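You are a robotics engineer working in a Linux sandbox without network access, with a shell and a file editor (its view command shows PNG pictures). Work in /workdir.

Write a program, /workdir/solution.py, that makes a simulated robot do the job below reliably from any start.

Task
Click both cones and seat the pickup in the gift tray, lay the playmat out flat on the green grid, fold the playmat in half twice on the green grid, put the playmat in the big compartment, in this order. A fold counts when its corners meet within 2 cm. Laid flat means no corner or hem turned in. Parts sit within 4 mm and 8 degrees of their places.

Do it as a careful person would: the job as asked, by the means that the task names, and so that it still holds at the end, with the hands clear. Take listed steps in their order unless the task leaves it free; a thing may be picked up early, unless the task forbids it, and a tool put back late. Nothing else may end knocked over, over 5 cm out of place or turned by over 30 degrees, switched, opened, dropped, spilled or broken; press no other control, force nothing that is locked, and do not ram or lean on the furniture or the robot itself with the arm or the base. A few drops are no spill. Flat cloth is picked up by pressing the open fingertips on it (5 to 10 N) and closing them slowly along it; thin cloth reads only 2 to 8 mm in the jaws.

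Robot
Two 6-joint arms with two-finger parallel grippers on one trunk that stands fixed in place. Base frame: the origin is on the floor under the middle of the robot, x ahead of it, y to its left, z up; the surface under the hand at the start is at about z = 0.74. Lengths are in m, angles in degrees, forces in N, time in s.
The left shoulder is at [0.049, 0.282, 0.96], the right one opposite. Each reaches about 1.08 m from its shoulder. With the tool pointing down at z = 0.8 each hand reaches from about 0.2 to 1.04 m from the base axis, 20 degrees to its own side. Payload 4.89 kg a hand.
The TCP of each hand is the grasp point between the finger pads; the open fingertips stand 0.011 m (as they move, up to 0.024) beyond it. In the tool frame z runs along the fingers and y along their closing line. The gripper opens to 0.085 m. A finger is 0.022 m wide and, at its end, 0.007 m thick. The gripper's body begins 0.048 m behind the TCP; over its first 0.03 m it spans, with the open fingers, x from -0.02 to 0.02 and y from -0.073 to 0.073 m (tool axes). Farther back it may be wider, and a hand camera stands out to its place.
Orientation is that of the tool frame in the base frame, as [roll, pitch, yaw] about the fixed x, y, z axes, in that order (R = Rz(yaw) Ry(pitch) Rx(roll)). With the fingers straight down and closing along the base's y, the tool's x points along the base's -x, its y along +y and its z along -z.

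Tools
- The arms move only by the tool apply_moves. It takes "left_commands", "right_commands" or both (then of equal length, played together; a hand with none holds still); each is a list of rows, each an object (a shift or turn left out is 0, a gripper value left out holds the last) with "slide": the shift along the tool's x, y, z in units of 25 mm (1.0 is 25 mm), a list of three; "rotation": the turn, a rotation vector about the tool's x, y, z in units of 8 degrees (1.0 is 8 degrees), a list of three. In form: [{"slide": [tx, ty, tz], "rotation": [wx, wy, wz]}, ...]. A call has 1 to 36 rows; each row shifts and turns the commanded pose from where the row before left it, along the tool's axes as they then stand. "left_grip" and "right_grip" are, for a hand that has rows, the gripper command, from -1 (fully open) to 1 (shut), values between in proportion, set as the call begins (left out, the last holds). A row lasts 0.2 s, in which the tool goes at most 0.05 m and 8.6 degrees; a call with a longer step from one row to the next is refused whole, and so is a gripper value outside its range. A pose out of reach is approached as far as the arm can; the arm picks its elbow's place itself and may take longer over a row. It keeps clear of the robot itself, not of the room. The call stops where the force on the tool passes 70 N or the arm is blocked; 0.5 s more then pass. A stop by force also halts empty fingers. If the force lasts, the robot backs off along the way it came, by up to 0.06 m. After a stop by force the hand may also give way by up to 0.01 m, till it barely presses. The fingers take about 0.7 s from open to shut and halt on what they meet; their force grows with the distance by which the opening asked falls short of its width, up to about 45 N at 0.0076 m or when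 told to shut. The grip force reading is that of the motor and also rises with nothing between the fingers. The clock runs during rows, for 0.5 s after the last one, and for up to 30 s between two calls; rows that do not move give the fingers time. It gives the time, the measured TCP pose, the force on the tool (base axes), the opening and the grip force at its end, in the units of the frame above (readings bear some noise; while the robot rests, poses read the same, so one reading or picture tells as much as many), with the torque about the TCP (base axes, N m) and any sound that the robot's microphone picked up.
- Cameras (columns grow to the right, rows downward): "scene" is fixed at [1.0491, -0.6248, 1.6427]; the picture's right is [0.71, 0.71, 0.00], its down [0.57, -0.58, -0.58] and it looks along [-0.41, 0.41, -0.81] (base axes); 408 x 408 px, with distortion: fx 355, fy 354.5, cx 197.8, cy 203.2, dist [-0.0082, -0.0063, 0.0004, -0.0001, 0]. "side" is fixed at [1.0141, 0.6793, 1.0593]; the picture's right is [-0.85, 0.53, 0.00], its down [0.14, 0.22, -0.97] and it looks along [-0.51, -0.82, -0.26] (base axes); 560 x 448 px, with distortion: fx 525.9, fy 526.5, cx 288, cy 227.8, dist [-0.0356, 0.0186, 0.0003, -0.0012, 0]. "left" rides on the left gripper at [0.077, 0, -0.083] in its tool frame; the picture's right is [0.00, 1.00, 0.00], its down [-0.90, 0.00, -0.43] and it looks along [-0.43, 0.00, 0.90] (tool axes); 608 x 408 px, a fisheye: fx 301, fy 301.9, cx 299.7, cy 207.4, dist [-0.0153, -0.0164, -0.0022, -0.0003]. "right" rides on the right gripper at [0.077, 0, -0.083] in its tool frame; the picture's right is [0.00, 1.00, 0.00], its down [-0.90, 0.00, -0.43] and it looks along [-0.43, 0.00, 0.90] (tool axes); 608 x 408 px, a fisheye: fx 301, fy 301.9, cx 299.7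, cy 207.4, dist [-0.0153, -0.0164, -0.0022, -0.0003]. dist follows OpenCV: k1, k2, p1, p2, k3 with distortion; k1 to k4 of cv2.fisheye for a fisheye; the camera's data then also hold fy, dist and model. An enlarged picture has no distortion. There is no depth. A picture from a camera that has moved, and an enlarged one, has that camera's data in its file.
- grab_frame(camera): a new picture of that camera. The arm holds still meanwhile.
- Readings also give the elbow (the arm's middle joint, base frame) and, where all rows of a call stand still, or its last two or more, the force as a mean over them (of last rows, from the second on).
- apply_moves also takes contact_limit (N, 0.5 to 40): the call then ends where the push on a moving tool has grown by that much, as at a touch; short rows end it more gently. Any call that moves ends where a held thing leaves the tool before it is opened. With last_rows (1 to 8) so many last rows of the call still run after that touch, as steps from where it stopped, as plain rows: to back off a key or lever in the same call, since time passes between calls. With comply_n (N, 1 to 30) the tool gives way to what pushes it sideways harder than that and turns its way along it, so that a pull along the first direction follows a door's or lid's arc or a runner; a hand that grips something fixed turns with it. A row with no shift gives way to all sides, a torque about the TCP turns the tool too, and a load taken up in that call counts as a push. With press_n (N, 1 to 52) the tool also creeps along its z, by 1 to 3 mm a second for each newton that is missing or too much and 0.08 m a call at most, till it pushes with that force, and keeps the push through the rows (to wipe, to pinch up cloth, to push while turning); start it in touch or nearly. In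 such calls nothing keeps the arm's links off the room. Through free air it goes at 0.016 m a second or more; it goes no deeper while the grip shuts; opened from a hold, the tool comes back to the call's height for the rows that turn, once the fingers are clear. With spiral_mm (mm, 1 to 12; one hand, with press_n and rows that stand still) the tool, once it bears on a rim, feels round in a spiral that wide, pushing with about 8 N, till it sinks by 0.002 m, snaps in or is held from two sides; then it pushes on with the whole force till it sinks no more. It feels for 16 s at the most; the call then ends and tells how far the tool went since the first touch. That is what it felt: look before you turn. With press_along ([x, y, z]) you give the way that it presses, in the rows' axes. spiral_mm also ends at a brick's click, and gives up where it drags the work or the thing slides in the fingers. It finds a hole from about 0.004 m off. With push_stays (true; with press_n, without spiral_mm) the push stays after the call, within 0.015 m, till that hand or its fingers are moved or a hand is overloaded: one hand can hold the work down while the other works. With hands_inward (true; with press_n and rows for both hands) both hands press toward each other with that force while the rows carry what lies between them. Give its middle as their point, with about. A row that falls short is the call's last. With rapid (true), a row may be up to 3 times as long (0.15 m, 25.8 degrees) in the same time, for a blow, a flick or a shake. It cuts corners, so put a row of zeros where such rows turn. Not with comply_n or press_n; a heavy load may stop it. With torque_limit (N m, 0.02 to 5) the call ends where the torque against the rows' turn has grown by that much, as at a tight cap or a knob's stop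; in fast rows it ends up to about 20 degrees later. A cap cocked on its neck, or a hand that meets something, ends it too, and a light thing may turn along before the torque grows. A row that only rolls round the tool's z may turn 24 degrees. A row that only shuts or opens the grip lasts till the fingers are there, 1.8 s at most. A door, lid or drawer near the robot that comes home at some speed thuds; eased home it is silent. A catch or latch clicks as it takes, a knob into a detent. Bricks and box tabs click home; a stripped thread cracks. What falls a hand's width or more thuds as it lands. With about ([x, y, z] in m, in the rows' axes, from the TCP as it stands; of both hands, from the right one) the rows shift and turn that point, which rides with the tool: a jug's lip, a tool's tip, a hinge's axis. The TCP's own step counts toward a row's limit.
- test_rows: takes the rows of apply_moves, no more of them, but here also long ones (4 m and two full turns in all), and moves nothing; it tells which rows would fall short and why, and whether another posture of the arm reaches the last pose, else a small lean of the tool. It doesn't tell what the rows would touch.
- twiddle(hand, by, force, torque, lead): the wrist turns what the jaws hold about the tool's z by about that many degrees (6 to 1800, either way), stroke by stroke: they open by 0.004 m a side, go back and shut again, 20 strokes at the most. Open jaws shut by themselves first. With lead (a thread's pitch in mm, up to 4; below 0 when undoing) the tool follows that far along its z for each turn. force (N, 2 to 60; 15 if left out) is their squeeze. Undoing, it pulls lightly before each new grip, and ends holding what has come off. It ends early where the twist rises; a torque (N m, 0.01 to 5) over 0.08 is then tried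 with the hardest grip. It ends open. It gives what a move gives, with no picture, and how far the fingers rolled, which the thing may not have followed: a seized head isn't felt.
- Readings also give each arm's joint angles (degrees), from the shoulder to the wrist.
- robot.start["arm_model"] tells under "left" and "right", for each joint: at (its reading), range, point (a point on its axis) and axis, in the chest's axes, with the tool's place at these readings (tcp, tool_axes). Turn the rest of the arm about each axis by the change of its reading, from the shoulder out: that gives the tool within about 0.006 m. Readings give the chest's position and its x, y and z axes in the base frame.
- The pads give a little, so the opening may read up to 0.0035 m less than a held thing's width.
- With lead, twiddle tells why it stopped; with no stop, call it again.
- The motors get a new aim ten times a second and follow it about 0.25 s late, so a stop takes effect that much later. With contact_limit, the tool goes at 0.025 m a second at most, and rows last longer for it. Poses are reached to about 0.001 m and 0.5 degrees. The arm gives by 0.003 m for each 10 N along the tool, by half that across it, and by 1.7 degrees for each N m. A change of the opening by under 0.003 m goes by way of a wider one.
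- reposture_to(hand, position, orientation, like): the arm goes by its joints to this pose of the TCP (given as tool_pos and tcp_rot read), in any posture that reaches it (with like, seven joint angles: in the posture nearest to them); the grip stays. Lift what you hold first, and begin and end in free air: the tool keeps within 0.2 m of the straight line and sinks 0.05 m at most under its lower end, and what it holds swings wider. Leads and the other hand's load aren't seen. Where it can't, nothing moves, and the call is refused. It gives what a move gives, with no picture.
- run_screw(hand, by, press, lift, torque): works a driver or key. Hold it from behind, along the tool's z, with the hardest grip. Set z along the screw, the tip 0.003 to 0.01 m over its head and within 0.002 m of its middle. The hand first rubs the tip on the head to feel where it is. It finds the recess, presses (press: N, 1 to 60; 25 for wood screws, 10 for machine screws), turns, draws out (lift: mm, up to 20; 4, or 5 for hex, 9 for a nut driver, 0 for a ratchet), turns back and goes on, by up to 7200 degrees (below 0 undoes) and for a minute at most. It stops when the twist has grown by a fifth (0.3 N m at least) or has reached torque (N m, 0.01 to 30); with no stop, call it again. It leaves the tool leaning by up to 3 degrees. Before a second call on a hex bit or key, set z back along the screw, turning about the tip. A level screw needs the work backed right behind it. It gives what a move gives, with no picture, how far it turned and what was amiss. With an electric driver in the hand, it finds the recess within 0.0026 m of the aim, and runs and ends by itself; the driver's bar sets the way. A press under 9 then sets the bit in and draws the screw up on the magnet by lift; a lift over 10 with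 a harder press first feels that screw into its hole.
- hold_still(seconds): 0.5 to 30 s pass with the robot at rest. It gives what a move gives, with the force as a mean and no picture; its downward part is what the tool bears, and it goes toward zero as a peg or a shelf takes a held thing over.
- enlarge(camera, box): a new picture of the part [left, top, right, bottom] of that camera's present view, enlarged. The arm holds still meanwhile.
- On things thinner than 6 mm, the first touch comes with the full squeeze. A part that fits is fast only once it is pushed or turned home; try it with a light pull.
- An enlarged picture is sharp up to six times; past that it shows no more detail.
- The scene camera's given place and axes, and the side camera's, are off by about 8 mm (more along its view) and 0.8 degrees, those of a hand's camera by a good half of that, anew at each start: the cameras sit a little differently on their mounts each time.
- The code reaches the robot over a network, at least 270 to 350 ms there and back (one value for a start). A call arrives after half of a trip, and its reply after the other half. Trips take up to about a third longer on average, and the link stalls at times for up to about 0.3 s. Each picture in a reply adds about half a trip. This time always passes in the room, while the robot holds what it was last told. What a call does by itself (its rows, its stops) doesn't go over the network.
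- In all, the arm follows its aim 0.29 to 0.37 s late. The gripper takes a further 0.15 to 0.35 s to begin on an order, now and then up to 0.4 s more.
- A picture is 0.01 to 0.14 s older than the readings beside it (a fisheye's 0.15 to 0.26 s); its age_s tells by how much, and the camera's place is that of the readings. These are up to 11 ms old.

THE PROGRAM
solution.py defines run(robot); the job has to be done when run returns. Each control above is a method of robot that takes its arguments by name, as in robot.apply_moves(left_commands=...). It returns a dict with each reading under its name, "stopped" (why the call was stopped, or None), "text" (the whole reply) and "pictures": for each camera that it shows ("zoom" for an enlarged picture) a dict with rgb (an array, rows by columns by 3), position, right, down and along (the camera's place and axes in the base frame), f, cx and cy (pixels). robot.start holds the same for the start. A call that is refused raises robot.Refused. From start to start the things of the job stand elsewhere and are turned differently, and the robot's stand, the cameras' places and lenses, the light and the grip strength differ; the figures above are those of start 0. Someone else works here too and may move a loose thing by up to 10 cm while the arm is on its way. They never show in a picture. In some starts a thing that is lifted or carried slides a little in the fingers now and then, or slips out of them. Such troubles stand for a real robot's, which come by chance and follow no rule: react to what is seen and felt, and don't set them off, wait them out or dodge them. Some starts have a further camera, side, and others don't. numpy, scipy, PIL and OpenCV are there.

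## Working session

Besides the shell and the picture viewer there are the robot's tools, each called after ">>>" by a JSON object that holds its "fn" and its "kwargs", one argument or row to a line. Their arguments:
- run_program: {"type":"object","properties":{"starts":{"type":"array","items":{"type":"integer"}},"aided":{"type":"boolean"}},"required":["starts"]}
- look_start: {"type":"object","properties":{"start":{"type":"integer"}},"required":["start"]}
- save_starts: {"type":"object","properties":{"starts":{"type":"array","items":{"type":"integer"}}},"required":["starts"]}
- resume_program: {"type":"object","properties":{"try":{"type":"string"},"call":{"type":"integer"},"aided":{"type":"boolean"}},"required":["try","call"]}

Start 0 reads:
clock: 0.0
left_tool_pos: [0.6047, 0.244, 1.0382]
left_tcp_rot: [-180.0, 0.0, -179.9]
left_force: [0.4, 1.0, -0.3]
left_ft_torque: [-0.03, 0.02, 0.0]
left_gripper_width: 0.0852
left_grip_force: 0.0
left_joint angles: [4.4, 10.5, 0.0, 94.0, 104.4, 90.0, 4.4]
left_elbow: [0.1362, 0.4069, 1.3805]
right_tool_pos: [0.5882, -0.3428, 1.0822]
right_tcp_rot: [180.0, 0.0, -180.0]
right_force: [0.0, 0.0, -0.6]
right_ft_torque: [-0.02, -0.01, 0.02]
right_gripper_width: 0.085
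right_grip_force: 0.0
right_joint angles: [-6.2, 4.0, 0.0, 94.8, 98.8, 90.0, -6.3]
right_elbow: [0.0906, -0.416, 1.3841]
chest position: [0.0001, -0.0001, 0.9601]
chest axes: [[1.0, 0.0004, 0.0], [-0.0004, 1.0, 0.0], [0.0, 0.0, 1.0]]
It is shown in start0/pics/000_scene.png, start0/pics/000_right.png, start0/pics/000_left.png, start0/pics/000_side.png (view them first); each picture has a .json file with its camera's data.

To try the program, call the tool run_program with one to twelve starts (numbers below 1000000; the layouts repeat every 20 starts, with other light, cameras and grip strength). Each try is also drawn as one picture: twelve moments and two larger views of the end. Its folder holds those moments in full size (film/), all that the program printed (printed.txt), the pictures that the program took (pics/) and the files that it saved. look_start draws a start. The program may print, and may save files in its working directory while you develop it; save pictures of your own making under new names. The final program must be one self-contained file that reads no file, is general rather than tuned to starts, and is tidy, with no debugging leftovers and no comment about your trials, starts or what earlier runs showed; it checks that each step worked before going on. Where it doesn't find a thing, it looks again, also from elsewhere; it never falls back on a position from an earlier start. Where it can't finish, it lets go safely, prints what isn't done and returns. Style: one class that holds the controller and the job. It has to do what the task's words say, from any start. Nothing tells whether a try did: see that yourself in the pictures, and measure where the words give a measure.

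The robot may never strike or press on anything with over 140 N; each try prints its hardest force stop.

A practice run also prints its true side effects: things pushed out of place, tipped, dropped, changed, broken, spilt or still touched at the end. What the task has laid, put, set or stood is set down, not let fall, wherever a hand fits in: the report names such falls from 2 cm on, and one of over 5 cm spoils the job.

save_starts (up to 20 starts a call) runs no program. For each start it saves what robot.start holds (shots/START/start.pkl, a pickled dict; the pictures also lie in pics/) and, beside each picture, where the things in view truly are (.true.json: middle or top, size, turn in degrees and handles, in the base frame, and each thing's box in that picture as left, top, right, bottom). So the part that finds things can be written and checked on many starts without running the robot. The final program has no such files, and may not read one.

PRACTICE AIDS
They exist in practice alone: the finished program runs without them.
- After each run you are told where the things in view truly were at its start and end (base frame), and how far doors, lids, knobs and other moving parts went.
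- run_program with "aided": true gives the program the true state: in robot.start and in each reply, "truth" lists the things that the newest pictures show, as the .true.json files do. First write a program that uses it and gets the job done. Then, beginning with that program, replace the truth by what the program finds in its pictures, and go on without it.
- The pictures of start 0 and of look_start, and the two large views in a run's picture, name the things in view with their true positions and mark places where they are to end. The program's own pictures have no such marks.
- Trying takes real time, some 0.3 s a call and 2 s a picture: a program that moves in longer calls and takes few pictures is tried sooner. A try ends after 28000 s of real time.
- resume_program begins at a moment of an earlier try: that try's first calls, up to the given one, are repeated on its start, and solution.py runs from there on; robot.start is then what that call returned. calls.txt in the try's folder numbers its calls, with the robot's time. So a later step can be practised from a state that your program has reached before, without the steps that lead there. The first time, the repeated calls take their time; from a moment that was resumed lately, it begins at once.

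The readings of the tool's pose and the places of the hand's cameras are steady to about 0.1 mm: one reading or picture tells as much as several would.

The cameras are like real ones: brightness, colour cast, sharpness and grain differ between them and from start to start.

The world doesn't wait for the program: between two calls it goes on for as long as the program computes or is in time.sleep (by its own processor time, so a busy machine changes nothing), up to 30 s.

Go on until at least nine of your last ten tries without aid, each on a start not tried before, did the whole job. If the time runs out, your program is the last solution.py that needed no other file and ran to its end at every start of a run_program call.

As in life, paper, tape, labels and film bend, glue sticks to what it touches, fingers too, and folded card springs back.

```bash
cd /workdir; ls -laR . | head -60; nproc; free -g; python3 -c "import cv2, scipy, numpy; print(cv2.__version__, scipy.__version__, numpy.__version__)"
```

```text
.:
total 16
drwxr-xr-x  4 agent agent 4096 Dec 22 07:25 .
drwxr-xr-x 22 root  root  4096 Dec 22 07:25 ..
drwxr-xr-x  2 agent agent 4096 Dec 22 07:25 pics
drwxr-xr-x  3 agent agent 4096 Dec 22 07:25 start0

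./pics:
total 8
drwxr-xr-x 2 agent agent 4096 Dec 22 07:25 .
drwxr-xr-x 4 agent agent 4096 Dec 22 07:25 ..

./start0:
total 12
drwxr-xr-x 3 agent agent 4096 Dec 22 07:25 .
drwxr-xr-x 4 agent agent 4096 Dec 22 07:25 ..
drwxr-xr-x 2 agent agent 4096 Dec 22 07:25 pics

./start0/pics:
total 1204
drwxr-xr-x 2 agent agent   4096 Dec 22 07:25 .
drwxr-xr-x 3 agent agent   4096 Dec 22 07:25 ..
-rw-r--r-- 1 agent agent    276 Jan  1  1970 000_left.json
-rw-r--r-- 1 agent agent 336804 Jan  1  1970 000_left.png
-rw-r--r-- 1 agent agent    276 Jan  1  1970 000_right.json
-rw-r--r-- 1 agent agent 309769 Jan  1  1970 000_right.png
-rw-r--r-- 1 agent agent    276 Jan  1  1970 000_scene.json
-rw-r--r-- 1 agent agent 240867 Jan  1  1970 000_scene.png
-rw-r--r-- 1 agent agent    277 Jan  1  1970 000_side.json
-rw-r--r-- 1 agent agent 311825 Jan  1  1970 000_side.png
2
               total        used        free      shared  buff/cache   available
Mem:               3           0           3           0           0           3
Swap:              0           0           0
4.12.0 1.16.1 2.3.5
```

View /workdir/start0/pics/000_scene.png

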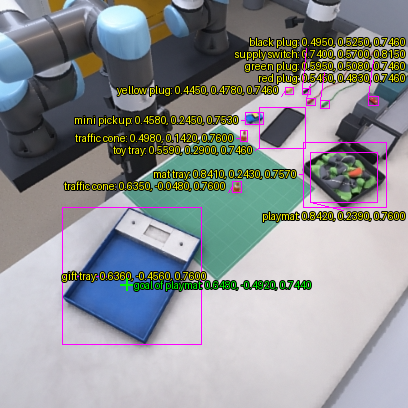

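View /workdir/start0/pics/000_right.png

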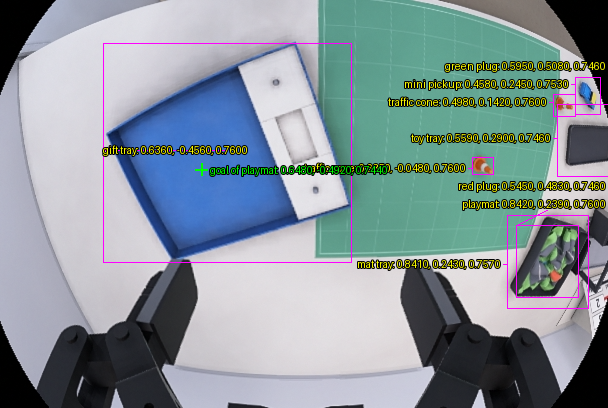

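View /workdir/start0/pics/000_left.png

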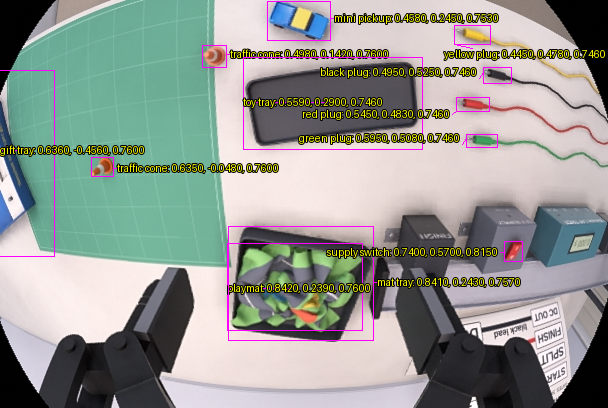

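View /workdir/start0/pics/000_side.png

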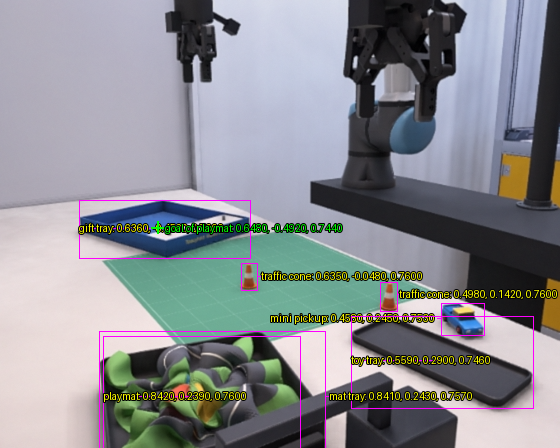

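>>> {"fn": "save_starts", "kwargs": {
  "starts": [0,1,2,3,4,5,6,7,8,9,10,11,12,13,14,15,16,17,18,19]
}}

```text
shots/0: start.pkl, pics/000_scene.true.json, pics/000_right.true.json, pics/000_left.true.json, pics/000_side.true.json
shots/1: start.pkl, pics/000_scene.true.json, pics/000_right.true.json, pics/000_left.true.json, pics/000_side.true.json
shots/2: start.pkl, pics/000_scene.true.json, pics/000_right.true.json, pics/000_left.true.json, pics/000_side.true.json
shots/3: start.pkl, pics/000_scene.true.json, pics/000_right.true.json, pics/000_left.true.json, pics/000_side.true.json
shots/4: start.pkl, pics/000_scene.true.json, pics/000_right.true.json, pics/000_left.true.json, pics/000_side.true.json
shots/5: start.pkl, pics/000_scene.true.json, pics/000_right.true.json, pics/000_left.true.json, pics/000_side.true.json
shots/6: start.pkl, pics/000_scene.true.json, pics/000_right.true.json, pics/000_left.true.json, pics/000_side.true.json
shots/7: start.pkl, pics/000_scene.true.json, pics/000_right.true.json, pics/000_left.true.json, pics/000_side.true.json
shots/8: start.pkl, pics/000_scene.true.json, pics/000_right.true.json, pics/000_left.true.json, pics/000_side.true.json
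shots/9: start.pkl, pics/000_scene.true.json, pics/000_right.true.json, pics/000_left.true.json, pics/000_side.true.json
shots/10: start.pkl, pics/000_scene.true.json, pics/000_right.true.json, pics/000_left.true.json, pics/000_side.true.json
shots/11: start.pkl, pics/000_scene.true.json, pics/000_right.true.json, pics/000_left.true.json, pics/000_side.true.json
shots/12: start.pkl, pics/000_scene.true.json, pics/000_right.true.json, pics/000_left.true.json, pics/000_side.true.json
shots/13: start.pkl, pics/000_scene.true.json, pics/000_right.true.json, pics/000_left.true.json, pics/000_side.true.json
shots/14: start.pkl, pics/000_scene.true.json, pics/000_right.true.json, pics/000_left.true.json, pics/000_side.true.json
shots/15: start.pkl, pics/000_scene.true.json, pics/000_right.true.json, pics/000_left.true.json, pics/000_side.true.json
shots/16: start.pkl, pics/000_scene.true.json, pics/000_right.true.json, pics/000_left.true.json, pics/000_side.true.json
shots/17: start.pkl, pics/000_scene.true.json, pics/000_right.true.json, pics/000_left.true.json, pics/000_side.true.json
shots/18: start.pkl, pics/000_scene.true.json, pics/000_right.true.json, pics/000_left.true.json, pics/000_side.true.json
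shots/19: start.pkl, pics/000_scene.true.json, pics/000_right.true.json, pics/000_left.true.json, pics/000_side.true.json
```

```bash
cd /workdir; cat start0/pics/*.json; ls -R shots | head -40
```

```text
{"position": [0.5281, 0.2436, 1.1213], "right": [-0.0005, 1.0, -0.0003], "down": [0.9025, 0.0005, 0.4306], "along": [0.4306, -0.0001, -0.9025], "f": 301.0, "cx": 299.7, "cy": 207.4, "fy": 301.9, "dist": [-0.0153, -0.0164, -0.0022, -0.0003], "model": "fisheye", "age_s": 0.216}{"position": [0.5113, -0.3418, 1.1657], "right": [-0.0001, 1.0, -0.0001], "down": [0.9027, 0.0001, 0.4302], "along": [0.4302, -0.0001, -0.9027], "f": 301.0, "cx": 299.7, "cy": 207.4, "fy": 301.9, "dist": [-0.0153, -0.0164, -0.0022, -0.0003], "model": "fisheye", "age_s": 0.21}{"position": [1.0491, -0.6248, 1.6427], "right": [0.7091, 0.7052, 0.0], "down": [0.573, -0.5762, -0.5828], "along": [-0.411, 0.4132, -0.8126], "f": 355.0, "cx": 197.8, "cy": 203.2, "fy": 354.5, "dist": [-0.0082, -0.0063, 0.0004, -0.0001, 0], "model": "radial", "age_s": 0.066}{"position": [1.0141, 0.6793, 1.0593], "right": [-0.8497, 0.5272, 0.0], "down": [0.1361, 0.2194, -0.9661], "along": [-0.5093, -0.8209, -0.2582], "f": 525.9, "cx": 288.0, "cy": 227.8, "fy": 526.5, "dist": [-0.0356, 0.0186, 0.0003, -0.0012, 0], "model": "radial", "age_s": 0.094}shots:
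0
1
10
11
12
13
14
15
16
17
18
19
2
3
4
5
6
7
8
9

shots/0:
pics
start.pkl

shots/0/pics:
000_left.json
000_left.png
000_left.true.json
000_right.json
000_right.png
000_right.true.json
000_scene.json
000_scene.png
000_scene.true.json
000_side.json
000_side.png
000_side.true.json
```

```bash
cd /workdir; cat shots/0/pics/000_left.true.json; echo; cat shots/0/pics/000_right.true.json; echo; python3 -c "
import pickle
d=pickle.load(open('shots/0/start.pkl','rb'))
for k,v in d.items():
    if k=='pictures':
        for c,p in v.items():
            print(c,{a:(b if a!='rgb' else b.shape) for a,b in p.items()})
    else: print(k,repr(v))
"
```

```text
{"time_s": 0.0, "things": [{"name": "gift tray", "centre": [0.636, -0.456, 0.76], "size": [0.24, 0.31, 0.041], "yaw": -161.0, "tilt": 0, "foot_top_z": [0.74, 0.781], "box": [-22, 70, 54, 256]}, {"name": "mini pickup", "centre": [0.458, 0.245, 0.753], "size": [0.066, 0.032, 0.027], "yaw": -110.0, "tilt": 0, "foot_top_z": [0.74, 0.767], "box": [267, 1, 330, 40]}, {"name": "traffic cone", "centre": [0.635, -0.048, 0.76], "size": [0.025, 0.025, 0.04], "yaw": 138.0, "tilt": 0, "foot_top_z": [0.74, 0.78], "box": [91, 157, 113, 176]}, {"name": "traffic cone", "centre": [0.498, 0.142, 0.76], "size": [0.025, 0.025, 0.04], "yaw": -6.0, "tilt": 0, "foot_top_z": [0.74, 0.78], "box": [202, 45, 226, 67]}, {"name": "playmat", "centre": [0.842, 0.239, 0.76], "corners": [[0.752, 0.178, 0.775], [0.908, 0.14, 0.775], [0.938, 0.299, 0.748], [0.79, 0.345, 0.745]], "top_z": 0.789, "own_corners": [[0.79, 0.345, 0.745], [0.774, 0.167, 0.746], [0.895, 0.133, 0.778], [0.919, 0.321, 0.745]], "lies_open": 0.29, "box": [227, 243, 362, 330]}, {"name": "green grid", "top": [0.6, -0.09, 0.74], "size": [0.46, 0.42], "yaw": 90.0}, {"name": "big compartment", "top":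 [0.648, -0.492, 0.744], "size": [0.234, 0.227], "yaw": -161.0}, {"name": "toy tray", "centre": [0.559, 0.29, 0.746], "size": [0.21, 0.085, 0.012], "yaw": -81.0, "tilt": 0, "foot_top_z": [0.74, 0.752], "box": [243, 57, 422, 149]}, {"name": "mat tray", "centre": [0.841, 0.243, 0.757], "size": [0.19, 0.19, 0.035], "yaw": -101.0, "tilt": 0, "foot_top_z": [0.74, 0.775], "box": [228, 226, 373, 340]}, {"name": "red plug", "centre": [0.545, 0.483, 0.746], "size": [0.013, 0.013, 0.053], "yaw": 0.0, "tilt": 90, "foot_top_z": [0.738, 0.754], "box": [456, 97, 489, 111]}, {"name": "green plug", "centre": [0.595, 0.508, 0.746], "size": [0.013, 0.013, 0.053], "yaw": 0.0, "tilt": 90, "foot_top_z": [0.738, 0.754], "box": [466, 134, 497, 147]}, {"name": "yellow plug", "centre": [0.445, 0.478, 0.746], "size": [0.013, 0.013, 0.053], "yaw": 0.0, "tilt": 90, "foot_top_z": [0.738, 0.754], "box": [454, 25, 490, 44]}, {"name": "supply switch", "centre": [0.74, 0.57, 0.815], "handles": [[0.741, 0.57, 0.819]], "moves": "turns", "axis": [0.0, -1.0, 0.0], "pivot": [0.74, 0.57, 0.812], "now": -12.0, "shut_open": [-12.0, 12.0], "box": [504, 241, 522, 261]}, {"name": "black plug", "centre": [0.495, 0.525, 0.746], "size": [0.013, 0.013, 0.048], "yaw": 0.0, "tilt": 90, "foot_top_z": [0.738, 0.754], "box": [483, 67, 511, 83]}]}
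{"time_s": 0.0, "things": [{"name": "gift tray", "centre": [0.636, -0.456, 0.76], "size": [0.24, 0.31, 0.041], "yaw": -161.0, "tilt": 0, "foot_top_z": [0.74, 0.781], "box": [103, 43, 351, 262]}, {"name": "mini pickup", "centre": [0.458, 0.245, 0.753], "size": [0.066, 0.032, 0.027], "yaw": -110.0, "tilt": 0, "foot_top_z": [0.74, 0.767], "box": [575, 77, 600, 114]}, {"name": "traffic cone", "centre": [0.635, -0.048, 0.76], "size": [0.025, 0.025, 0.04], "yaw": 138.0, "tilt": 0, "foot_top_z": [0.74, 0.78], "box": [472, 157, 493, 174]}, {"name": "traffic cone", "centre": [0.498, 0.142, 0.76], "size": [0.025, 0.025, 0.04], "yaw": -6.0, "tilt": 0, "foot_top_z": [0.74, 0.78], "box": [553, 94, 575, 116]}, {"name": "playmat", "centre": [0.842, 0.239, 0.76], "corners": [[0.752, 0.178, 0.775], [0.908, 0.14, 0.775], [0.938, 0.299, 0.748], [0.79, 0.345, 0.745]], "top_z": 0.789, "own_corners": [[0.79, 0.345, 0.745], [0.774, 0.167, 0.746], [0.895, 0.133, 0.778], [0.919, 0.321, 0.745]], "lies_open": 0.29, "box": [516, 225, 578, 297]}, {"name": "green grid", "top": [0.6, -0.09, 0.74], "size": [0.46, 0.42], "yaw": 90.0}, {"name": "big compartment", "top": [0.648, -0.492, 0.744], "size": [0.234, 0.227], "yaw": -161.0}, {"name": "toy tray", "centre": [0.559, 0.29, 0.746], "size": [0.21, 0.085, 0.012], "yaw": -81.0, "tilt": 0, "foot_top_z": [0.74, 0.752], "box": [557, 104, 617, 176]}, {"name": "mat tray", "centre": [0.841, 0.243, 0.757], "size": [0.19, 0.19, 0.035], "yaw": -101.0, "tilt": 0, "foot_top_z": [0.74, 0.775], "box": [507, 215, 588, 308]}, {"name": "red plug", "centre": [0.545, 0.483, 0.746], "size": [0.013, 0.013, 0.053], "yaw": 0.0, "tilt": 90, "foot_top_z": [0.738, 0.754], "box": [617, 145, 620, 151]}, {"name": "green plug", "centre": [0.595, 0.508, 0.746], "size": [0.013, 0.013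, 0.053], "yaw": 0.0, "tilt": 90, "foot_top_z": [0.738, 0.754], "box": [617, 165, 622, 171]}, {"name": "yellow plug", "centre": [0.445, 0.478, 0.746], "size": [0.013, 0.013, 0.053], "yaw": 0.0, "tilt": 90, "foot_top_z": [0.738, 0.754]}, {"name": "supply switch", "centre": [0.74, 0.57, 0.815], "handles": [[0.741, 0.57, 0.819]], "moves": "turns", "axis": [0.0, -1.0, 0.0], "pivot": [0.74, 0.57, 0.812], "now": -12.0, "shut_open": [-12.0, 12.0]}, {"name": "black plug", "centre": [0.495, 0.525, 0.746], "size": [0.013, 0.013, 0.048], "yaw": 0.0, "tilt": 90, "foot_top_z": [0.738, 0.754]}]}
stopped None
text 'clock: 0.0\nleft_tool_pos: [0.6047, 0.244, 1.0382]\nleft_tcp_rot: [-180.0, 0.0, -179.9]\nleft_force: [0.4, 1.0, -0.3]\nleft_ft_torque: [-0.03, 0.02, 0.0]\nleft_gripper_width: 0.0852\nleft_grip_force: 0.0\nleft_joint angles: [4.4, 10.5, 0.0, 94.0, 104.4, 90.0, 4.4]\nleft_elbow: [0.1362, 0.4069, 1.3805]\nright_tool_pos: [0.5882, -0.3428, 1.0822]\nright_tcp_rot: [180.0, 0.0, -180.0]\nright_force: [0.0, 0.0, -0.6]\nright_ft_torque: [-0.02, -0.01, 0.02]\nright_gripper_width: 0.085\nright_grip_force: 0.0\nright_joint angles: [-6.2, 4.0, 0.0, 94.8, 98.8, 90.0, -6.3]\nright_elbow: [0.0906, -0.416, 1.3841]\nchest position: [0.0001, -0.0001, 0.9601]\nchest axes: [[1.0, 0.0004, 0.0], [-0.0004, 1.0, 0.0], [0.0, 0.0, 1.0]]'
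clock 0.0
left_tool_pos [0.6047, 0.244, 1.0382]
left_tcp_rot [-180.0, 0.0, -179.9]
left_force [0.4, 1.0, -0.3]
left_ft_torque [-0.03, 0.02, 0.0]
left_gripper_width 0.0852
left_grip_force 0.0
left_joint angles [4.4, 10.5, 0.0, 94.0, 104.4, 90.0, 4.4]
left_elbow [0.1362, 0.4069, 1.3805]
right_tool_pos [0.5882, -0.3428, 1.0822]
right_tcp_rot [180.0, 0.0, -180.0]
right_force [0.0, 0.0, -0.6]
right_ft_torque [-0.02, -0.01, 0.02]
right_gripper_width 0.085
right_grip_force 0.0
right_joint angles [-6.2, 4.0, 0.0, 94.8, 98.8, 90.0, -6.3]
right_elbow [0.0906, -0.416, 1.3841]
chest position [0.0001, -0.0001, 0.9601]
chest axes [[1.0, 0.0004, 0.0], [-0.0004, 1.0, 0.0], [0.0, 0.0, 1.0]]
scene {'position': array([ 1.0491, -0.6248,  1.6427]), 'right': array([0.7091, 0.7052, 0.    ]), 'down': array([ 0.573 , -0.5762, -0.5828]), 'along': array([-0.411 ,  0.4132, -0.8126]), 'f': 355.0, 'cx': 197.8, 'cy': 203.2, 'fy': 354.5, 'dist': array([-0.0082, -0.0063,  0.0004, -0.0001,  0.    ]), 'model': 'radial', 'age_s': 0.066, 'rgb': (408, 408, 3)}
right {'position': array([ 0.5113, -0.3418,  1.1657]), 'right': array([-1.e-04,  1.e+00, -1.e-04]), 'down': array([9.027e-01, 1.000e-04, 4.302e-01]), 'along': array([ 4.302e-01, -1.000e-04, -9.027e-01]), 'f': 301.0, 'cx': 299.7, 'cy': 207.4, 'fy': 301.9, 'dist': array([-0.0153, -0.0164, -0.0022, -0.0003]), 'model': 'fisheye', 'age_s': 0.21, 'rgb': (408, 608, 3)}
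left {'position': array([0.5281, 0.2436, 1.1213]), 'right': array([-5.e-04,  1.e+00, -3.e-04]), 'down': array([9.025e-01, 5.000e-04, 4.306e-01]), 'along': array([ 4.306e-01, -1.000e-04, -9.025e-01]), 'f': 301.0, 'cx': 299.7, 'cy': 207.4, 'fy': 301.9, 'dist': array([-0.0153, -0.0164, -0.0022, -0.0003]), 'model': 'fisheye', 'age_s': 0.216, 'rgb': (408, 608, 3)}
side {'position': array([1.0141, 0.6793, 1.0593]), 'right': array([-0.8497,  0.5272,  0.    ]), 'down': array([ 0.1361,  0.2194, -0.9661]), 'along': array([-0.5093, -0.8209, -0.2582]), 'f': 525.9, 'cx': 288.0, 'cy': 227.8, 'fy': 526.5, 'dist': array([-0.0356,  0.0186,  0.0003, -0.0012,  0.    ]), 'model': 'radial', 'age_s': 0.094, 'rgb': (448, 560, 3)}
arm_model {'left': {'at': [4.41, 10.46, 0.0, 93.97, 104.44, 89.98, 4.44], 'range': [[-170.0, 170.0], [-95.0, 112.0], [0.0, 0.0], [2.0, 164.0], [-66.0, 273.0], [-170.0, 170.0], [-175.0, 175.0]], 'point': [[0.06, 0.42, 0.0], [0.0494, 0.2824, 0.0], [0.0494, 0.2824, 0.0], [0.1364, 0.4071, 0.4179], [0.5149, 0.3779, 0.3203], [0.5051, 0.2513, 0.3203], [0.6049, 0.2436, 0.2203]], 'axis': [[0.0, 0.0, -1.0], [0.0768, 0.997, 0.0], [0.0, 0.0, 0.0], [0.0768, 0.997, 0.0], [-0.0768, -0.997, 0.0], [0.997, -0.0768, 0.0003], [-0.0002, 0.0003, 1.0]], 'slides': [False, False, False, False, False, False, False], 'tcp': [0.6049, 0.2436, 0.0782], 'tool_axes': [[-1.0, -0.0006, -0.0002], [-0.0006, 1.0, -0.0003], [0.0002, -0.0003, -1.0]]}, 'right': {'at': [-6.24, 3.96, 0.0, 94.83, 98.78, 90.01, -6.26], 'range': [[-170.0, 170.0], [-95.0, 112.0], [0.0, 0.0], [2.0, 164.0], [-66.0, 273.0], [-170.0, 170.0], [-175.0, 175.0]], 'point': [[0.06, -0.42, 0.0], [0.075, -0.2828, 0.0], [0.075, -0.2828, 0.0], [0.0899, -0.4162, 0.424], [0.475, -0.4583, 0.3641], [0.4888, -0.3321, 0.3641], [0.5882, -0.3429, 0.2641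]], 'axis': [[0.0, 0.0, 1.0], [0.1086, 0.9941, 0.0], [0.0, 0.0, 0.0], [0.1086, 0.9941, 0.0], [-0.1086, -0.9941, 0.0], [-0.9941, 0.1086, 0.0001], [-0.0001, -0.0001, -1.0]], 'slides': [False, False, False, False, False, False, False], 'tcp': [0.5882, -0.343, 0.122], 'tool_axes': [[-1.0, -0.0004, 0.0001], [-0.0004, 1.0, -0.0001], [-0.0001, -0.0001, -1.0]]}}
```

```bash
cd /workdir; mkdir -p dev view; cat > dev/summ.py <<'E'
import json,pickle,glob
for s in range(20):
    d=pickle.load(open(f'shots/{s}/start.pkl','rb'))
    th={}
    for f in sorted(glob.glob(f'shots/{s}/pics/*.true.json')):
        for t in json.load(open(f))['things']:
            key=(t['name'],tuple(t.get('centre',t.get('top'))))
            th[key]=t
    print('---',s,d['left_tool_pos'],d['right_tool_pos'],d['chest position'],list(d['pictures']), d['pictures']['scene']['position'], d['pictures']['scene']['rgb'].shape, d['pictures']['left']['rgb'].shape, d['pictures']['left']['f'],d['pictures']['left']['model'])
    for k,t in sorted(th.items()):
        if 'plug' in k[0] or 'switch' in k[0]: continue
        print('   ',k,t.get('size'),t.get('yaw'),t.get('tilt'),t.get('lies_open',''),t.get('top_z',''))
E
python3 dev/summ.py
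```

```text
--- 0 [0.6047, 0.244, 1.0382] [0.5882, -0.3428, 1.0822] [0.0001, -0.0001, 0.9601] ['scene', 'right', 'left', 'side'] [ 1.0491 -0.6248  1.6427] (408, 408, 3) (408, 608, 3) 301.0 fisheye
    ('big compartment', (0.648, -0.492, 0.744)) [0.234, 0.227] -161.0 None  
    ('gift tray', (0.636, -0.456, 0.76)) [0.24, 0.31, 0.041] -161.0 0  
    ('green grid', (0.6, -0.09, 0.74)) [0.46, 0.42] 90.0 None  
    ('mat tray', (0.841, 0.243, 0.757)) [0.19, 0.19, 0.035] -101.0 0  
    ('mini pickup', (0.458, 0.245, 0.753)) [0.066, 0.032, 0.027] -110.0 0  
    ('playmat', (0.842, 0.239, 0.76)) None None None 0.29 0.789
    ('toy tray', (0.559, 0.29, 0.746)) [0.21, 0.085, 0.012] -81.0 0  
    ('traffic cone', (0.498, 0.142, 0.76)) [0.025, 0.025, 0.04] -6.0 0  
    ('traffic cone', (0.635, -0.048, 0.76)) [0.025, 0.025, 0.04] 138.0 0  
--- 1 [0.6526, 0.3053, 0.9965] [0.5369, -0.2888, 0.9967] [0.0001, -0.0001, 0.9599] ['scene', 'right', 'left', 'side'] [ 1.1123 -0.753   1.5895] (408, 408, 3) (408, 608, 3) 301.0 fisheye
    ('big compartment', (0.751, -0.499, 0.744)) [0.234, 0.227] -163.0 None  
    ('gift tray', (0.74, -0.462, 0.76)) [0.24, 0.31, 0.041] -163.0 0  
    ('green grid', (0.7, -0.09, 0.74)) [0.46, 0.42] 90.0 None  
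    ('mat tray', (0.842, 0.223, 0.757)) [0.19, 0.19, 0.035] -106.0 0  
    ('mini pickup', (0.562, 0.309, 0.753)) [0.066, 0.032, 0.027] 61.0 0  
    ('playmat', (0.843, 0.22, 0.76)) None None None 0.29 0.789
    ('toy tray', (0.662, 0.254, 0.746)) [0.21, 0.085, 0.012] -88.0 0  
    ('traffic cone', (0.58, 0.043, 0.76)) [0.025, 0.025, 0.04] -3.0 0  
    ('traffic cone', (0.689, -0.042, 0.76)) [0.025, 0.025, 0.04] -100.0 0  
--- 2 [0.7004, 0.2476, 1.0221] [0.6202, -0.3435, 1.0027] [-0.0, -0.0001, 0.96] ['scene', 'right', 'left', 'side'] [ 1.0692 -0.6629  1.5816] (408, 408, 3) (408, 608, 3) 301.0 fisheye
    ('big compartment', (0.661, -0.443, 0.744)) [0.234, 0.227] -109.0 None  
    ('gift tray', (0.625, -0.431, 0.76)) [0.24, 0.31, 0.041] -109.0 0  
    ('green grid', (0.6, -0.09, 0.74)) [0.46, 0.42] 90.0 None  
    ('mat tray', (0.831, 0.218, 0.757)) [0.19, 0.19, 0.035] -91.0 0  
    ('mini pickup', (0.469, 0.164, 0.753)) [0.066, 0.032, 0.027] -56.0 0  
    ('playmat', (0.832, 0.215, 0.76)) None None None 0.29 0.789
    ('toy tray', (0.565, 0.162, 0.746)) [0.21, 0.085, 0.012] -90.0 0  
    ('traffic cone', (0.427, -0.097, 0.76)) [0.025, 0.025, 0.04] -95.0 0  
    ('traffic cone', (0.464, 0.363, 0.76)) [0.025, 0.025, 0.04] -154.0 0  
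--- 3 [0.6471, 0.3035, 1.0278] [0.6558, -0.2772, 1.0118] [0.0002, -0.0001, 0.96] ['scene', 'right', 'left', 'side'] [ 1.059  -0.7232  1.4341] (408, 408, 3) (408, 608, 3) 301.0 fisheye
    ('big compartment', (0.708, -0.337, 0.744)) [0.234, 0.227] 165.0 None  
    ('gift tray', (0.718, -0.3, 0.76)) [0.24, 0.31, 0.041] 165.0 0  
    ('green grid', (0.7, 0.01, 0.74)) [0.46, 0.42] 90.0 None  
    ('mat tray', (0.832, 0.339, 0.757)) [0.19, 0.19, 0.035] -85.0 0  
    ('mini pickup', (0.546, 0.255, 0.753)) [0.066, 0.032, 0.027] -139.0 0  
    ('playmat', (0.834, 0.337, 0.76)) None None None 0.29 0.789
    ('toy tray', (0.642, 0.395, 0.746)) [0.21, 0.085, 0.012] -89.0 0  
    ('traffic cone', (0.531, -0.047, 0.76)) [0.025, 0.025, 0.04] 118.0 0  
    ('traffic cone', (0.669, 0.029, 0.76)) [0.025, 0.025, 0.04] -146.0 0  
--- 4 [0.5272, 0.3154, 1.0003] [0.5792, -0.1584, 1.0889] [0.0002, 0.0001, 0.96] ['scene', 'right', 'left', 'side'] [1.0014 0.3457 1.8111] (408, 408, 3) (408, 608, 3) 301.0 fisheye
    ('big compartment', (0.619, -0.514, 0.744)) [0.234, 0.227] -149.0 None  
    ('gift tray', (0.599, -0.481, 0.76)) [0.24, 0.31, 0.041] -149.0 0  
    ('green grid', (0.6, 0.01, 0.74)) [0.46, 0.42] 90.0 None  
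    ('mat tray', (0.779, 0.33, 0.757)) [0.19, 0.19, 0.035] -90.0 0  
    ('mini pickup', (0.625, 0.15, 0.753)) [0.066, 0.032, 0.027] -100.0 0  
    ('playmat', (0.78, 0.327, 0.76)) None None None 0.29 0.789
    ('toy tray', (0.507, 0.379, 0.746)) [0.21, 0.085, 0.012] -70.0 0  
    ('traffic cone', (0.472, 0.492, 0.76)) [0.025, 0.025, 0.04] 62.0 0  
    ('traffic cone', (0.623, 0.017, 0.76)) [0.025, 0.025, 0.04] -91.0 0  
--- 5 [0.6294, 0.4661, 1.0063] [0.5524, -0.0945, 0.9914] [-0.0003, -0.0, 0.96] ['scene', 'right', 'left', 'side'] [-0.0259 -0.6469  1.3713] (408, 408, 3) (408, 608, 3) 301.0 fisheye
    ('big compartment', (0.507, -0.223, 0.744)) [0.234, 0.227] 43.0 None  
    ('gift tray', (0.533, -0.251, 0.76)) [0.24, 0.31, 0.041] 43.0 0  
    ('green grid', (0.55, 0.01, 0.74)) [0.46, 0.42] 90.0 None  
    ('mat tray', (0.744, 0.288, 0.757)) [0.19, 0.19, 0.035] -125.0 0  
    ('mini pickup', (0.515, 0.097, 0.753)) [0.066, 0.032, 0.027] 82.0 0  
    ('playmat', (0.743, 0.285, 0.76)) None None None 0.29 0.789
    ('toy tray', (0.496, 0.355, 0.746)) [0.21, 0.085, 0.012] -84.0 0  
    ('traffic cone', (0.506, 0.02, 0.76)) [0.025, 0.025, 0.04] 158.0 0  
    ('traffic cone', (0.511, 0.424, 0.764)) [0.025, 0.025, 0.04] -141.0 0  
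--- 6 [0.556, 0.2304, 1.0427] [0.5368, -0.1615, 1.043] [-0.0001, 0.0001, 0.9601] ['scene', 'right', 'left', 'side'] [ 0.9758 -0.6147  1.5511] (408, 408, 3) (408, 608, 3) 301.0 fisheye
    ('big compartment', (0.702, -0.218, 0.744)) [0.234, 0.227] -31.0 None  
    ('gift tray', (0.682, -0.251, 0.76)) [0.24, 0.31, 0.041] -31.0 0  
    ('green grid', (0.65, -0.04, 0.74)) [0.46, 0.42] 90.0 None  
    ('mat tray', (0.856, 0.275, 0.757)) [0.19, 0.19, 0.035] -96.0 0  
    ('mini pickup', (0.471, 0.204, 0.753)) [0.066, 0.032, 0.027] -97.0 0  
    ('playmat', (0.857, 0.272, 0.76)) None None None 0.29 0.789
    ('toy tray', (0.601, 0.331, 0.746)) [0.21, 0.085, 0.012] -78.0 0  
    ('traffic cone', (0.513, 0.023, 0.76)) [0.025, 0.025, 0.04] 76.0 0  
    ('traffic cone', (0.629, -0.016, 0.76)) [0.025, 0.025, 0.04] -57.0 0  
--- 7 [0.5896, 0.0992, 1.0918] [0.5782, -0.3034, 1.0782] [0.0, -0.0001, 0.9603] ['scene', 'right', 'left', 'side'] [1.1134 0.2393 1.5784] (408, 408, 3) (408, 608, 3) 301.0 fisheye
    ('big compartment', (0.638, -0.349, 0.744)) [0.234, 0.227] 20.0 None  
    ('gift tray', (0.651, -0.385, 0.76)) [0.24, 0.31, 0.041] 20.0 0  
    ('green grid', (0.65, -0.14, 0.74)) [0.46, 0.42] 90.0 None  
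    ('mat tray', (0.863, 0.145, 0.757)) [0.19, 0.19, 0.035] -110.0 0  
    ('mini pickup', (0.582, -0.022, 0.753)) [0.066, 0.032, 0.027] -90.0 0  
    ('playmat', (0.863, 0.142, 0.76)) None None None 0.29 0.789
    ('toy tray', (0.64, 0.241, 0.746)) [0.21, 0.085, 0.012] -86.0 0  
    ('traffic cone', (0.611, -0.144, 0.76)) [0.025, 0.025, 0.04] -142.0 0  
    ('traffic cone', (0.669, -0.146, 0.76)) [0.025, 0.025, 0.04] -173.0 0  
--- 8 [0.6164, 0.2825, 1.0745] [0.5224, -0.2028, 1.0835] [-0.0, 0.0, 0.9599] ['scene', 'right', 'left', 'side'] [ 0.9324 -0.5242  1.5338] (408, 408, 3) (408, 608, 3) 301.0 fisheye
    ('big compartment', (0.634, -0.221, 0.744)) [0.234, 0.227] -105.0 None  
    ('gift tray', (0.597, -0.211, 0.76)) [0.24, 0.31, 0.041] -105.0 0  
    ('green grid', (0.6, -0.09, 0.74)) [0.46, 0.42] 90.0 None  
    ('mat tray', (0.818, 0.237, 0.757)) [0.19, 0.19, 0.035] -83.0 0  
    ('mini pickup', (0.534, 0.012, 0.753)) [0.066, 0.032, 0.027] 41.0 0  
    ('playmat', (0.82, 0.234, 0.76)) None None None 0.29 0.789
    ('toy tray', (0.593, 0.247, 0.746)) [0.21, 0.085, 0.012] -90.0 0  
    ('traffic cone', (0.488, 0.31, 0.76)) [0.025, 0.025, 0.04] -104.0 0  
    ('traffic cone', (0.542, 0.101, 0.76)) [0.025, 0.025, 0.04] 13.0 0  
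--- 9 [0.5344, 0.169, 1.0126] [0.5285, -0.1868, 1.0636] [0.0001, -0.0001, 0.9598] ['scene', 'right', 'left', 'side'] [0.9345 0.4842 1.653 ] (408, 408, 3) (408, 608, 3) 301.0 fisheye
    ('big compartment', (0.622, -0.546, 0.744)) [0.234, 0.227] -143.0 None  
    ('gift tray', (0.599, -0.516, 0.76)) [0.24, 0.31, 0.041] -143.0 0  
    ('green grid', (0.55, -0.04, 0.74)) [0.46, 0.42] 90.0 None  
    ('mat tray', (0.779, 0.263, 0.757)) [0.19, 0.19, 0.035] -61.0 0  
    ('mini pickup', (0.507, 0.151, 0.753)) [0.066, 0.032, 0.027] 2.0 0  
    ('playmat', (0.782, 0.261, 0.76)) None None None 0.29 0.789
    ('toy tray', (0.524, 0.281, 0.746)) [0.21, 0.085, 0.012] -99.0 0  
    ('traffic cone', (0.423, -0.006, 0.76)) [0.025, 0.025, 0.04] -140.0 0  
    ('traffic cone', (0.424, 0.362, 0.76)) [0.025, 0.025, 0.04] -148.0 0  
--- 10 [0.5745, 0.3986, 1.0283] [0.5383, -0.156, 1.065] [0.0001, 0.0002, 0.9598] ['scene', 'right', 'left', 'side'] [0.9411 0.7478 1.5201] (408, 408, 3) (408, 608, 3) 301.0 fisheye
    ('big compartment', (0.666, -0.28, 0.744)) [0.234, 0.227] -24.0 None  
    ('gift tray', (0.651, -0.315, 0.76)) [0.24, 0.31, 0.041] -24.0 0  
    ('green grid', (0.65, 0.01, 0.74)) [0.46, 0.42] 90.0 None  
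    ('mat tray', (0.862, 0.279, 0.757)) [0.19, 0.19, 0.035] -74.0 0  
    ('mini pickup', (0.51, 0.494, 0.753)) [0.066, 0.032, 0.027] 16.0 0  
    ('playmat', (0.864, 0.277, 0.76)) None None None 0.29 0.789
    ('toy tray', (0.604, 0.321, 0.746)) [0.21, 0.085, 0.012] -70.0 0  
    ('traffic cone', (0.508, 0.175, 0.76)) [0.025, 0.025, 0.04] 120.0 0  
    ('traffic cone', (0.51, 0.03, 0.76)) [0.025, 0.025, 0.04] 170.0 0  
--- 11 [0.6582, 0.3488, 1.0496] [0.591, -0.1042, 0.9924] [0.0, -0.0, 0.9601] ['scene', 'right', 'left', 'side'] [0.3078 0.6604 1.3422] (408, 408, 3) (408, 608, 3) 301.0 fisheye
    ('big compartment', (0.633, -0.189, 0.744)) [0.234, 0.227] 164.0 None  
    ('gift tray', (0.643, -0.152, 0.76)) [0.24, 0.31, 0.041] 164.0 0  
    ('green grid', (0.7, -0.04, 0.74)) [0.46, 0.42] 90.0 None  
    ('mat tray', (0.921, 0.226, 0.757)) [0.19, 0.19, 0.035] -109.0 0  
    ('mini pickup', (0.64, 0.133, 0.753)) [0.066, 0.032, 0.027] -46.0 0  
    ('playmat', (0.921, 0.222, 0.76)) None None None 0.29 0.789
    ('toy tray', (0.683, 0.326, 0.746)) [0.21, 0.085, 0.012] -85.0 0  
    ('traffic cone', (0.547, 0.268, 0.76)) [0.025, 0.025, 0.04] -67.0 0  
    ('traffic cone', (0.708, 0.174, 0.76)) [0.025, 0.025, 0.04] 160.0 0  
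--- 12 [0.4646, 0.4198, 1.0136] [0.5506, -0.105, 1.0496] [-0.0001, -0.0, 0.9602] ['scene', 'right', 'left', 'side'] [ 0.9583 -0.1887  1.6149] (408, 408, 3) (408, 608, 3) 301.0 fisheye
    ('big compartment', (0.584, -0.094, 0.744)) [0.234, 0.227] -171.0 None  
    ('gift tray', (0.577, -0.056, 0.76)) [0.24, 0.31, 0.041] -171.0 0  
    ('green grid', (0.55, 0.01, 0.74)) [0.46, 0.42] 90.0 None  
    ('mat tray', (0.706, 0.32, 0.757)) [0.19, 0.19, 0.035] -99.0 0  
    ('mini pickup', (0.403, 0.363, 0.753)) [0.066, 0.032, 0.027] 52.0 0  
    ('playmat', (0.707, 0.317, 0.76)) None None None 0.29 0.789
    ('toy tray', (0.522, 0.356, 0.746)) [0.21, 0.085, 0.012] -96.0 0  
    ('traffic cone', (0.377, 0.188, 0.76)) [0.025, 0.025, 0.04] 119.0 0  
    ('traffic cone', (0.502, 0.209, 0.76)) [0.025, 0.025, 0.04] 74.0 0  
--- 13 [0.5934, 0.1872, 1.0768] [0.4968, -0.3421, 1.0204] [-0.0001, 0.0, 0.96] ['scene', 'right', 'left', 'side'] [ 0.9516 -0.6076  1.7635] (408, 408, 3) (408, 608, 3) 301.0 fisheye
    ('big compartment', (0.715, -0.488, 0.744)) [0.234, 0.227] -108.0 None  
    ('gift tray', (0.679, -0.476, 0.76)) [0.24, 0.31, 0.041] -108.0 0  
    ('green grid', (0.6, -0.14, 0.74)) [0.46, 0.42] 90.0 None  
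    ('mat tray', (0.748, 0.148, 0.757)) [0.19, 0.19, 0.035] -99.0 0  
    ('mini pickup', (0.532, 0.322, 0.753)) [0.066, 0.032, 0.027] -39.0 0  
    ('playmat', (0.749, 0.145, 0.76)) None None None 0.28 0.789
    ('toy tray', (0.544, 0.163, 0.746)) [0.21, 0.085, 0.012] -87.0 0  
    ('traffic cone', (0.452, -0.113, 0.76)) [0.025, 0.025, 0.04] 28.0 0  
    ('traffic cone', (0.642, -0.022, 0.76)) [0.025, 0.025, 0.04] 37.0 0  
--- 14 [0.633, 0.3239, 1.0375] [0.6259, -0.1144, 1.0412] [-0.0, 0.0, 0.96] ['scene', 'right', 'left', 'side'] [ 0.794  -0.6882  1.9617] (408, 408, 3) (408, 608, 3) 301.0 fisheye
    ('big compartment', (0.645, -0.193, 0.744)) [0.234, 0.227] 6.0 None  
    ('gift tray', (0.649, -0.231, 0.76)) [0.24, 0.31, 0.041] 6.0 0  
    ('green grid', (0.7, 0.01, 0.74)) [0.46, 0.42] 90.0 None  
    ('mat tray', (0.913, 0.327, 0.757)) [0.19, 0.19, 0.035] -79.0 0  
    ('mini pickup', (0.751, 0.162, 0.753)) [0.066, 0.032, 0.027] 120.0 0  
    ('playmat', (0.915, 0.324, 0.76)) None None None 0.29 0.789
    ('toy tray', (0.636, 0.254, 0.746)) [0.21, 0.085, 0.012] -79.0 0  
    ('traffic cone', (0.601, 0.501, 0.76)) [0.025, 0.025, 0.04] 121.0 0  
    ('traffic cone', (0.717, -0.009, 0.76)) [0.025, 0.025, 0.04] -129.0 0  
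--- 15 [0.6538, 0.4667, 1.0182] [0.5592, -0.0391, 0.9984] [-0.0002, -0.0002, 0.9601] ['scene', 'right', 'left', 'side'] [ 0.846  -0.4003  1.6122] (408, 408, 3) (408, 608, 3) 301.0 fisheye
    ('big compartment', (0.609, -0.105, 0.744)) [0.234, 0.227] 7.0 None  
    ('gift tray', (0.613, -0.143, 0.76)) [0.24, 0.31, 0.041] 7.0 0  
    ('green grid', (0.65, 0.06, 0.74)) [0.46, 0.42] 90.0 None  
    ('mat tray', (0.794, 0.363, 0.757)) [0.19, 0.19, 0.035] -74.0 0  
    ('mini pickup', (0.613, 0.183, 0.753)) [0.066, 0.032, 0.027] -71.0 0  
    ('playmat', (0.796, 0.361, 0.76)) None None None 0.29 0.789
    ('toy tray', (0.61, 0.4, 0.746)) [0.21, 0.085, 0.012] -90.0 0  
    ('traffic cone', (0.489, 0.154, 0.76)) [0.025, 0.025, 0.04] 127.0 0  
    ('traffic cone', (0.5, 0.448, 0.76)) [0.025, 0.025, 0.04] -36.0 0  
--- 16 [0.607, 0.2955, 1.0623] [0.5521, -0.0974, 0.991] [-0.0001, 0.0001, 0.9599] ['scene', 'right', 'left', 'side'] [ 1.0654 -0.2941  1.6107] (408, 408, 3) (408, 608, 3) 301.0 fisheye
    ('big compartment', (0.663, -0.234, 0.744)) [0.234, 0.227] -171.0 None  
    ('gift tray', (0.657, -0.196, 0.76)) [0.24, 0.31, 0.041] -171.0 0  
    ('green grid', (0.65, 0.01, 0.74)) [0.46, 0.42] 90.0 None  
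    ('mat tray', (0.886, 0.288, 0.757)) [0.19, 0.19, 0.035] -73.0 0  
    ('mini pickup', (0.496, 0.271, 0.753)) [0.066, 0.032, 0.027] -15.0 0  
    ('playmat', (0.888, 0.286, 0.76)) None None None 0.29 0.789
    ('toy tray', (0.628, 0.345, 0.746)) [0.21, 0.085, 0.012] -81.0 0  
    ('traffic cone', (0.483, -0.048, 0.76)) [0.025, 0.025, 0.04] 108.0 0  
    ('traffic cone', (0.673, 0.199, 0.76)) [0.025, 0.025, 0.04] 109.0 0  
--- 17 [0.5743, 0.2692, 1.0285] [0.6843, -0.2904, 1.0544] [0.0, 0.0, 0.9598] ['scene', 'right', 'left', 'side'] [0.9361 0.8148 1.8454] (408, 408, 3) (408, 608, 3) 301.0 fisheye
    ('big compartment', (0.827, -0.401, 0.744)) [0.234, 0.227] -103.0 None  
    ('gift tray', (0.789, -0.392, 0.76)) [0.24, 0.31, 0.041] -103.0 0  
    ('green grid', (0.7, -0.04, 0.74)) [0.46, 0.42] 90.0 None  
    ('mat tray', (0.851, 0.226, 0.757)) [0.19, 0.19, 0.035] -75.0 0  
    ('mini pickup', (0.568, 0.279, 0.753)) [0.066, 0.032, 0.027] 76.0 0  
    ('playmat', (0.853, 0.224, 0.76)) None None None 0.28 0.789
    ('toy tray', (0.67, 0.307, 0.746)) [0.21, 0.085, 0.012] -91.0 0  
    ('traffic cone', (0.578, 0.053, 0.76)) [0.025, 0.025, 0.04] 8.0 0  
    ('traffic cone', (0.692, 0.123, 0.76)) [0.025, 0.025, 0.04] 58.0 0  
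--- 18 [0.6482, 0.2562, 1.0823] [0.4987, -0.2558, 1.046] [-0.0001, -0.0, 0.96] ['scene', 'right', 'left', 'side'] [ 0.918  -0.6498  1.699 ] (408, 408, 3) (408, 608, 3) 301.0 fisheye
    ('big compartment', (0.608, -0.501, 0.744)) [0.234, 0.227] -77.0 None  
    ('gift tray', (0.571, -0.51, 0.76)) [0.24, 0.31, 0.041] -77.0 0  
    ('green grid', (0.55, -0.09, 0.74)) [0.46, 0.42] 90.0 None  
    ('mat tray', (0.717, 0.19, 0.757)) [0.19, 0.19, 0.035] -76.0 0  
    ('mini pickup', (0.542, -0.018, 0.753)) [0.066, 0.032, 0.027] -29.0 0  
    ('playmat', (0.719, 0.188, 0.76)) None None None 0.29 0.789
    ('toy tray', (0.498, 0.282, 0.746)) [0.21, 0.085, 0.012] -74.0 0  
    ('traffic cone', (0.418, -0.051, 0.76)) [0.025, 0.025, 0.04] -96.0 0  
    ('traffic cone', (0.475, 0.314, 0.764)) [0.025, 0.025, 0.04] -24.0 0  
--- 19 [0.5962, 0.1761, 1.0012] [0.6845, -0.3028, 1.0493] [0.0001, 0.0003, 0.9599] ['scene', 'right', 'left', 'side'] [ 1.0155 -0.6441  1.709 ] (408, 408, 3) (408, 608, 3) 301.0 fisheye
    ('big compartment', (0.734, -0.523, 0.744)) [0.234, 0.227] -173.0 None  
    ('gift tray', (0.73, -0.484, 0.76)) [0.24, 0.31, 0.041] -173.0 0  
    ('green grid', (0.7, -0.09, 0.74)) [0.46, 0.42] 90.0 None  
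    ('mat tray', (0.887, 0.208, 0.757)) [0.19, 0.19, 0.035] -116.0 0  
    ('mini pickup', (0.669, 0.293, 0.757)) [0.066, 0.032, 0.027] -95.0 0  
    ('playmat', (0.887, 0.205, 0.76)) None None None 0.29 0.789
    ('toy tray', (0.673, 0.295, 0.746)) [0.21, 0.085, 0.012] -80.0 0  
    ('traffic cone', (0.578, 0.064, 0.76)) [0.025, 0.025, 0.04] -94.0 0  
    ('traffic cone', (0.67, 0.211, 0.764)) [0.025, 0.025, 0.04] -77.0 0  
```

```bash
cd /workdir; cat > dev/mont.py <<'E'
import sys,cv2,numpy as np
def mont(files,cols,out,scale=1.0):
    ims=[cv2.imread(f) if isinstance(f,str) else f for f in files]
    ims=[cv2.resize(i,None,fx=scale,fy=scale,interpolation=cv2.INTER_AREA if scale<1 else cv2.INTER_CUBIC) for i in ims]
    h=max(i.shape[0] for i in ims); w=max(i.shape[1] for i in ims)
    rows=(len(ims)+cols-1)//cols
    M=np.zeros((rows*h,cols*w,3),np.uint8)
    for k,i in enumerate(ims):
        M[(k//cols)*h:(k//cols)*h+i.shape[0],(k%cols)*w:(k%cols)*w+i.shape[1]]=i
    cv2.imwrite(out,M)
if __name__=='__main__':
    mont(sys.argv[4:],int(sys.argv[2]),sys.argv[1],float(sys.argv[3]))
E
python3 dev/mont.py view/scenes.png 4 1 $(for i in $(seq 0 11); do echo shots/$i/pics/000_scene.png; done)
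```

```text
(no output)
```

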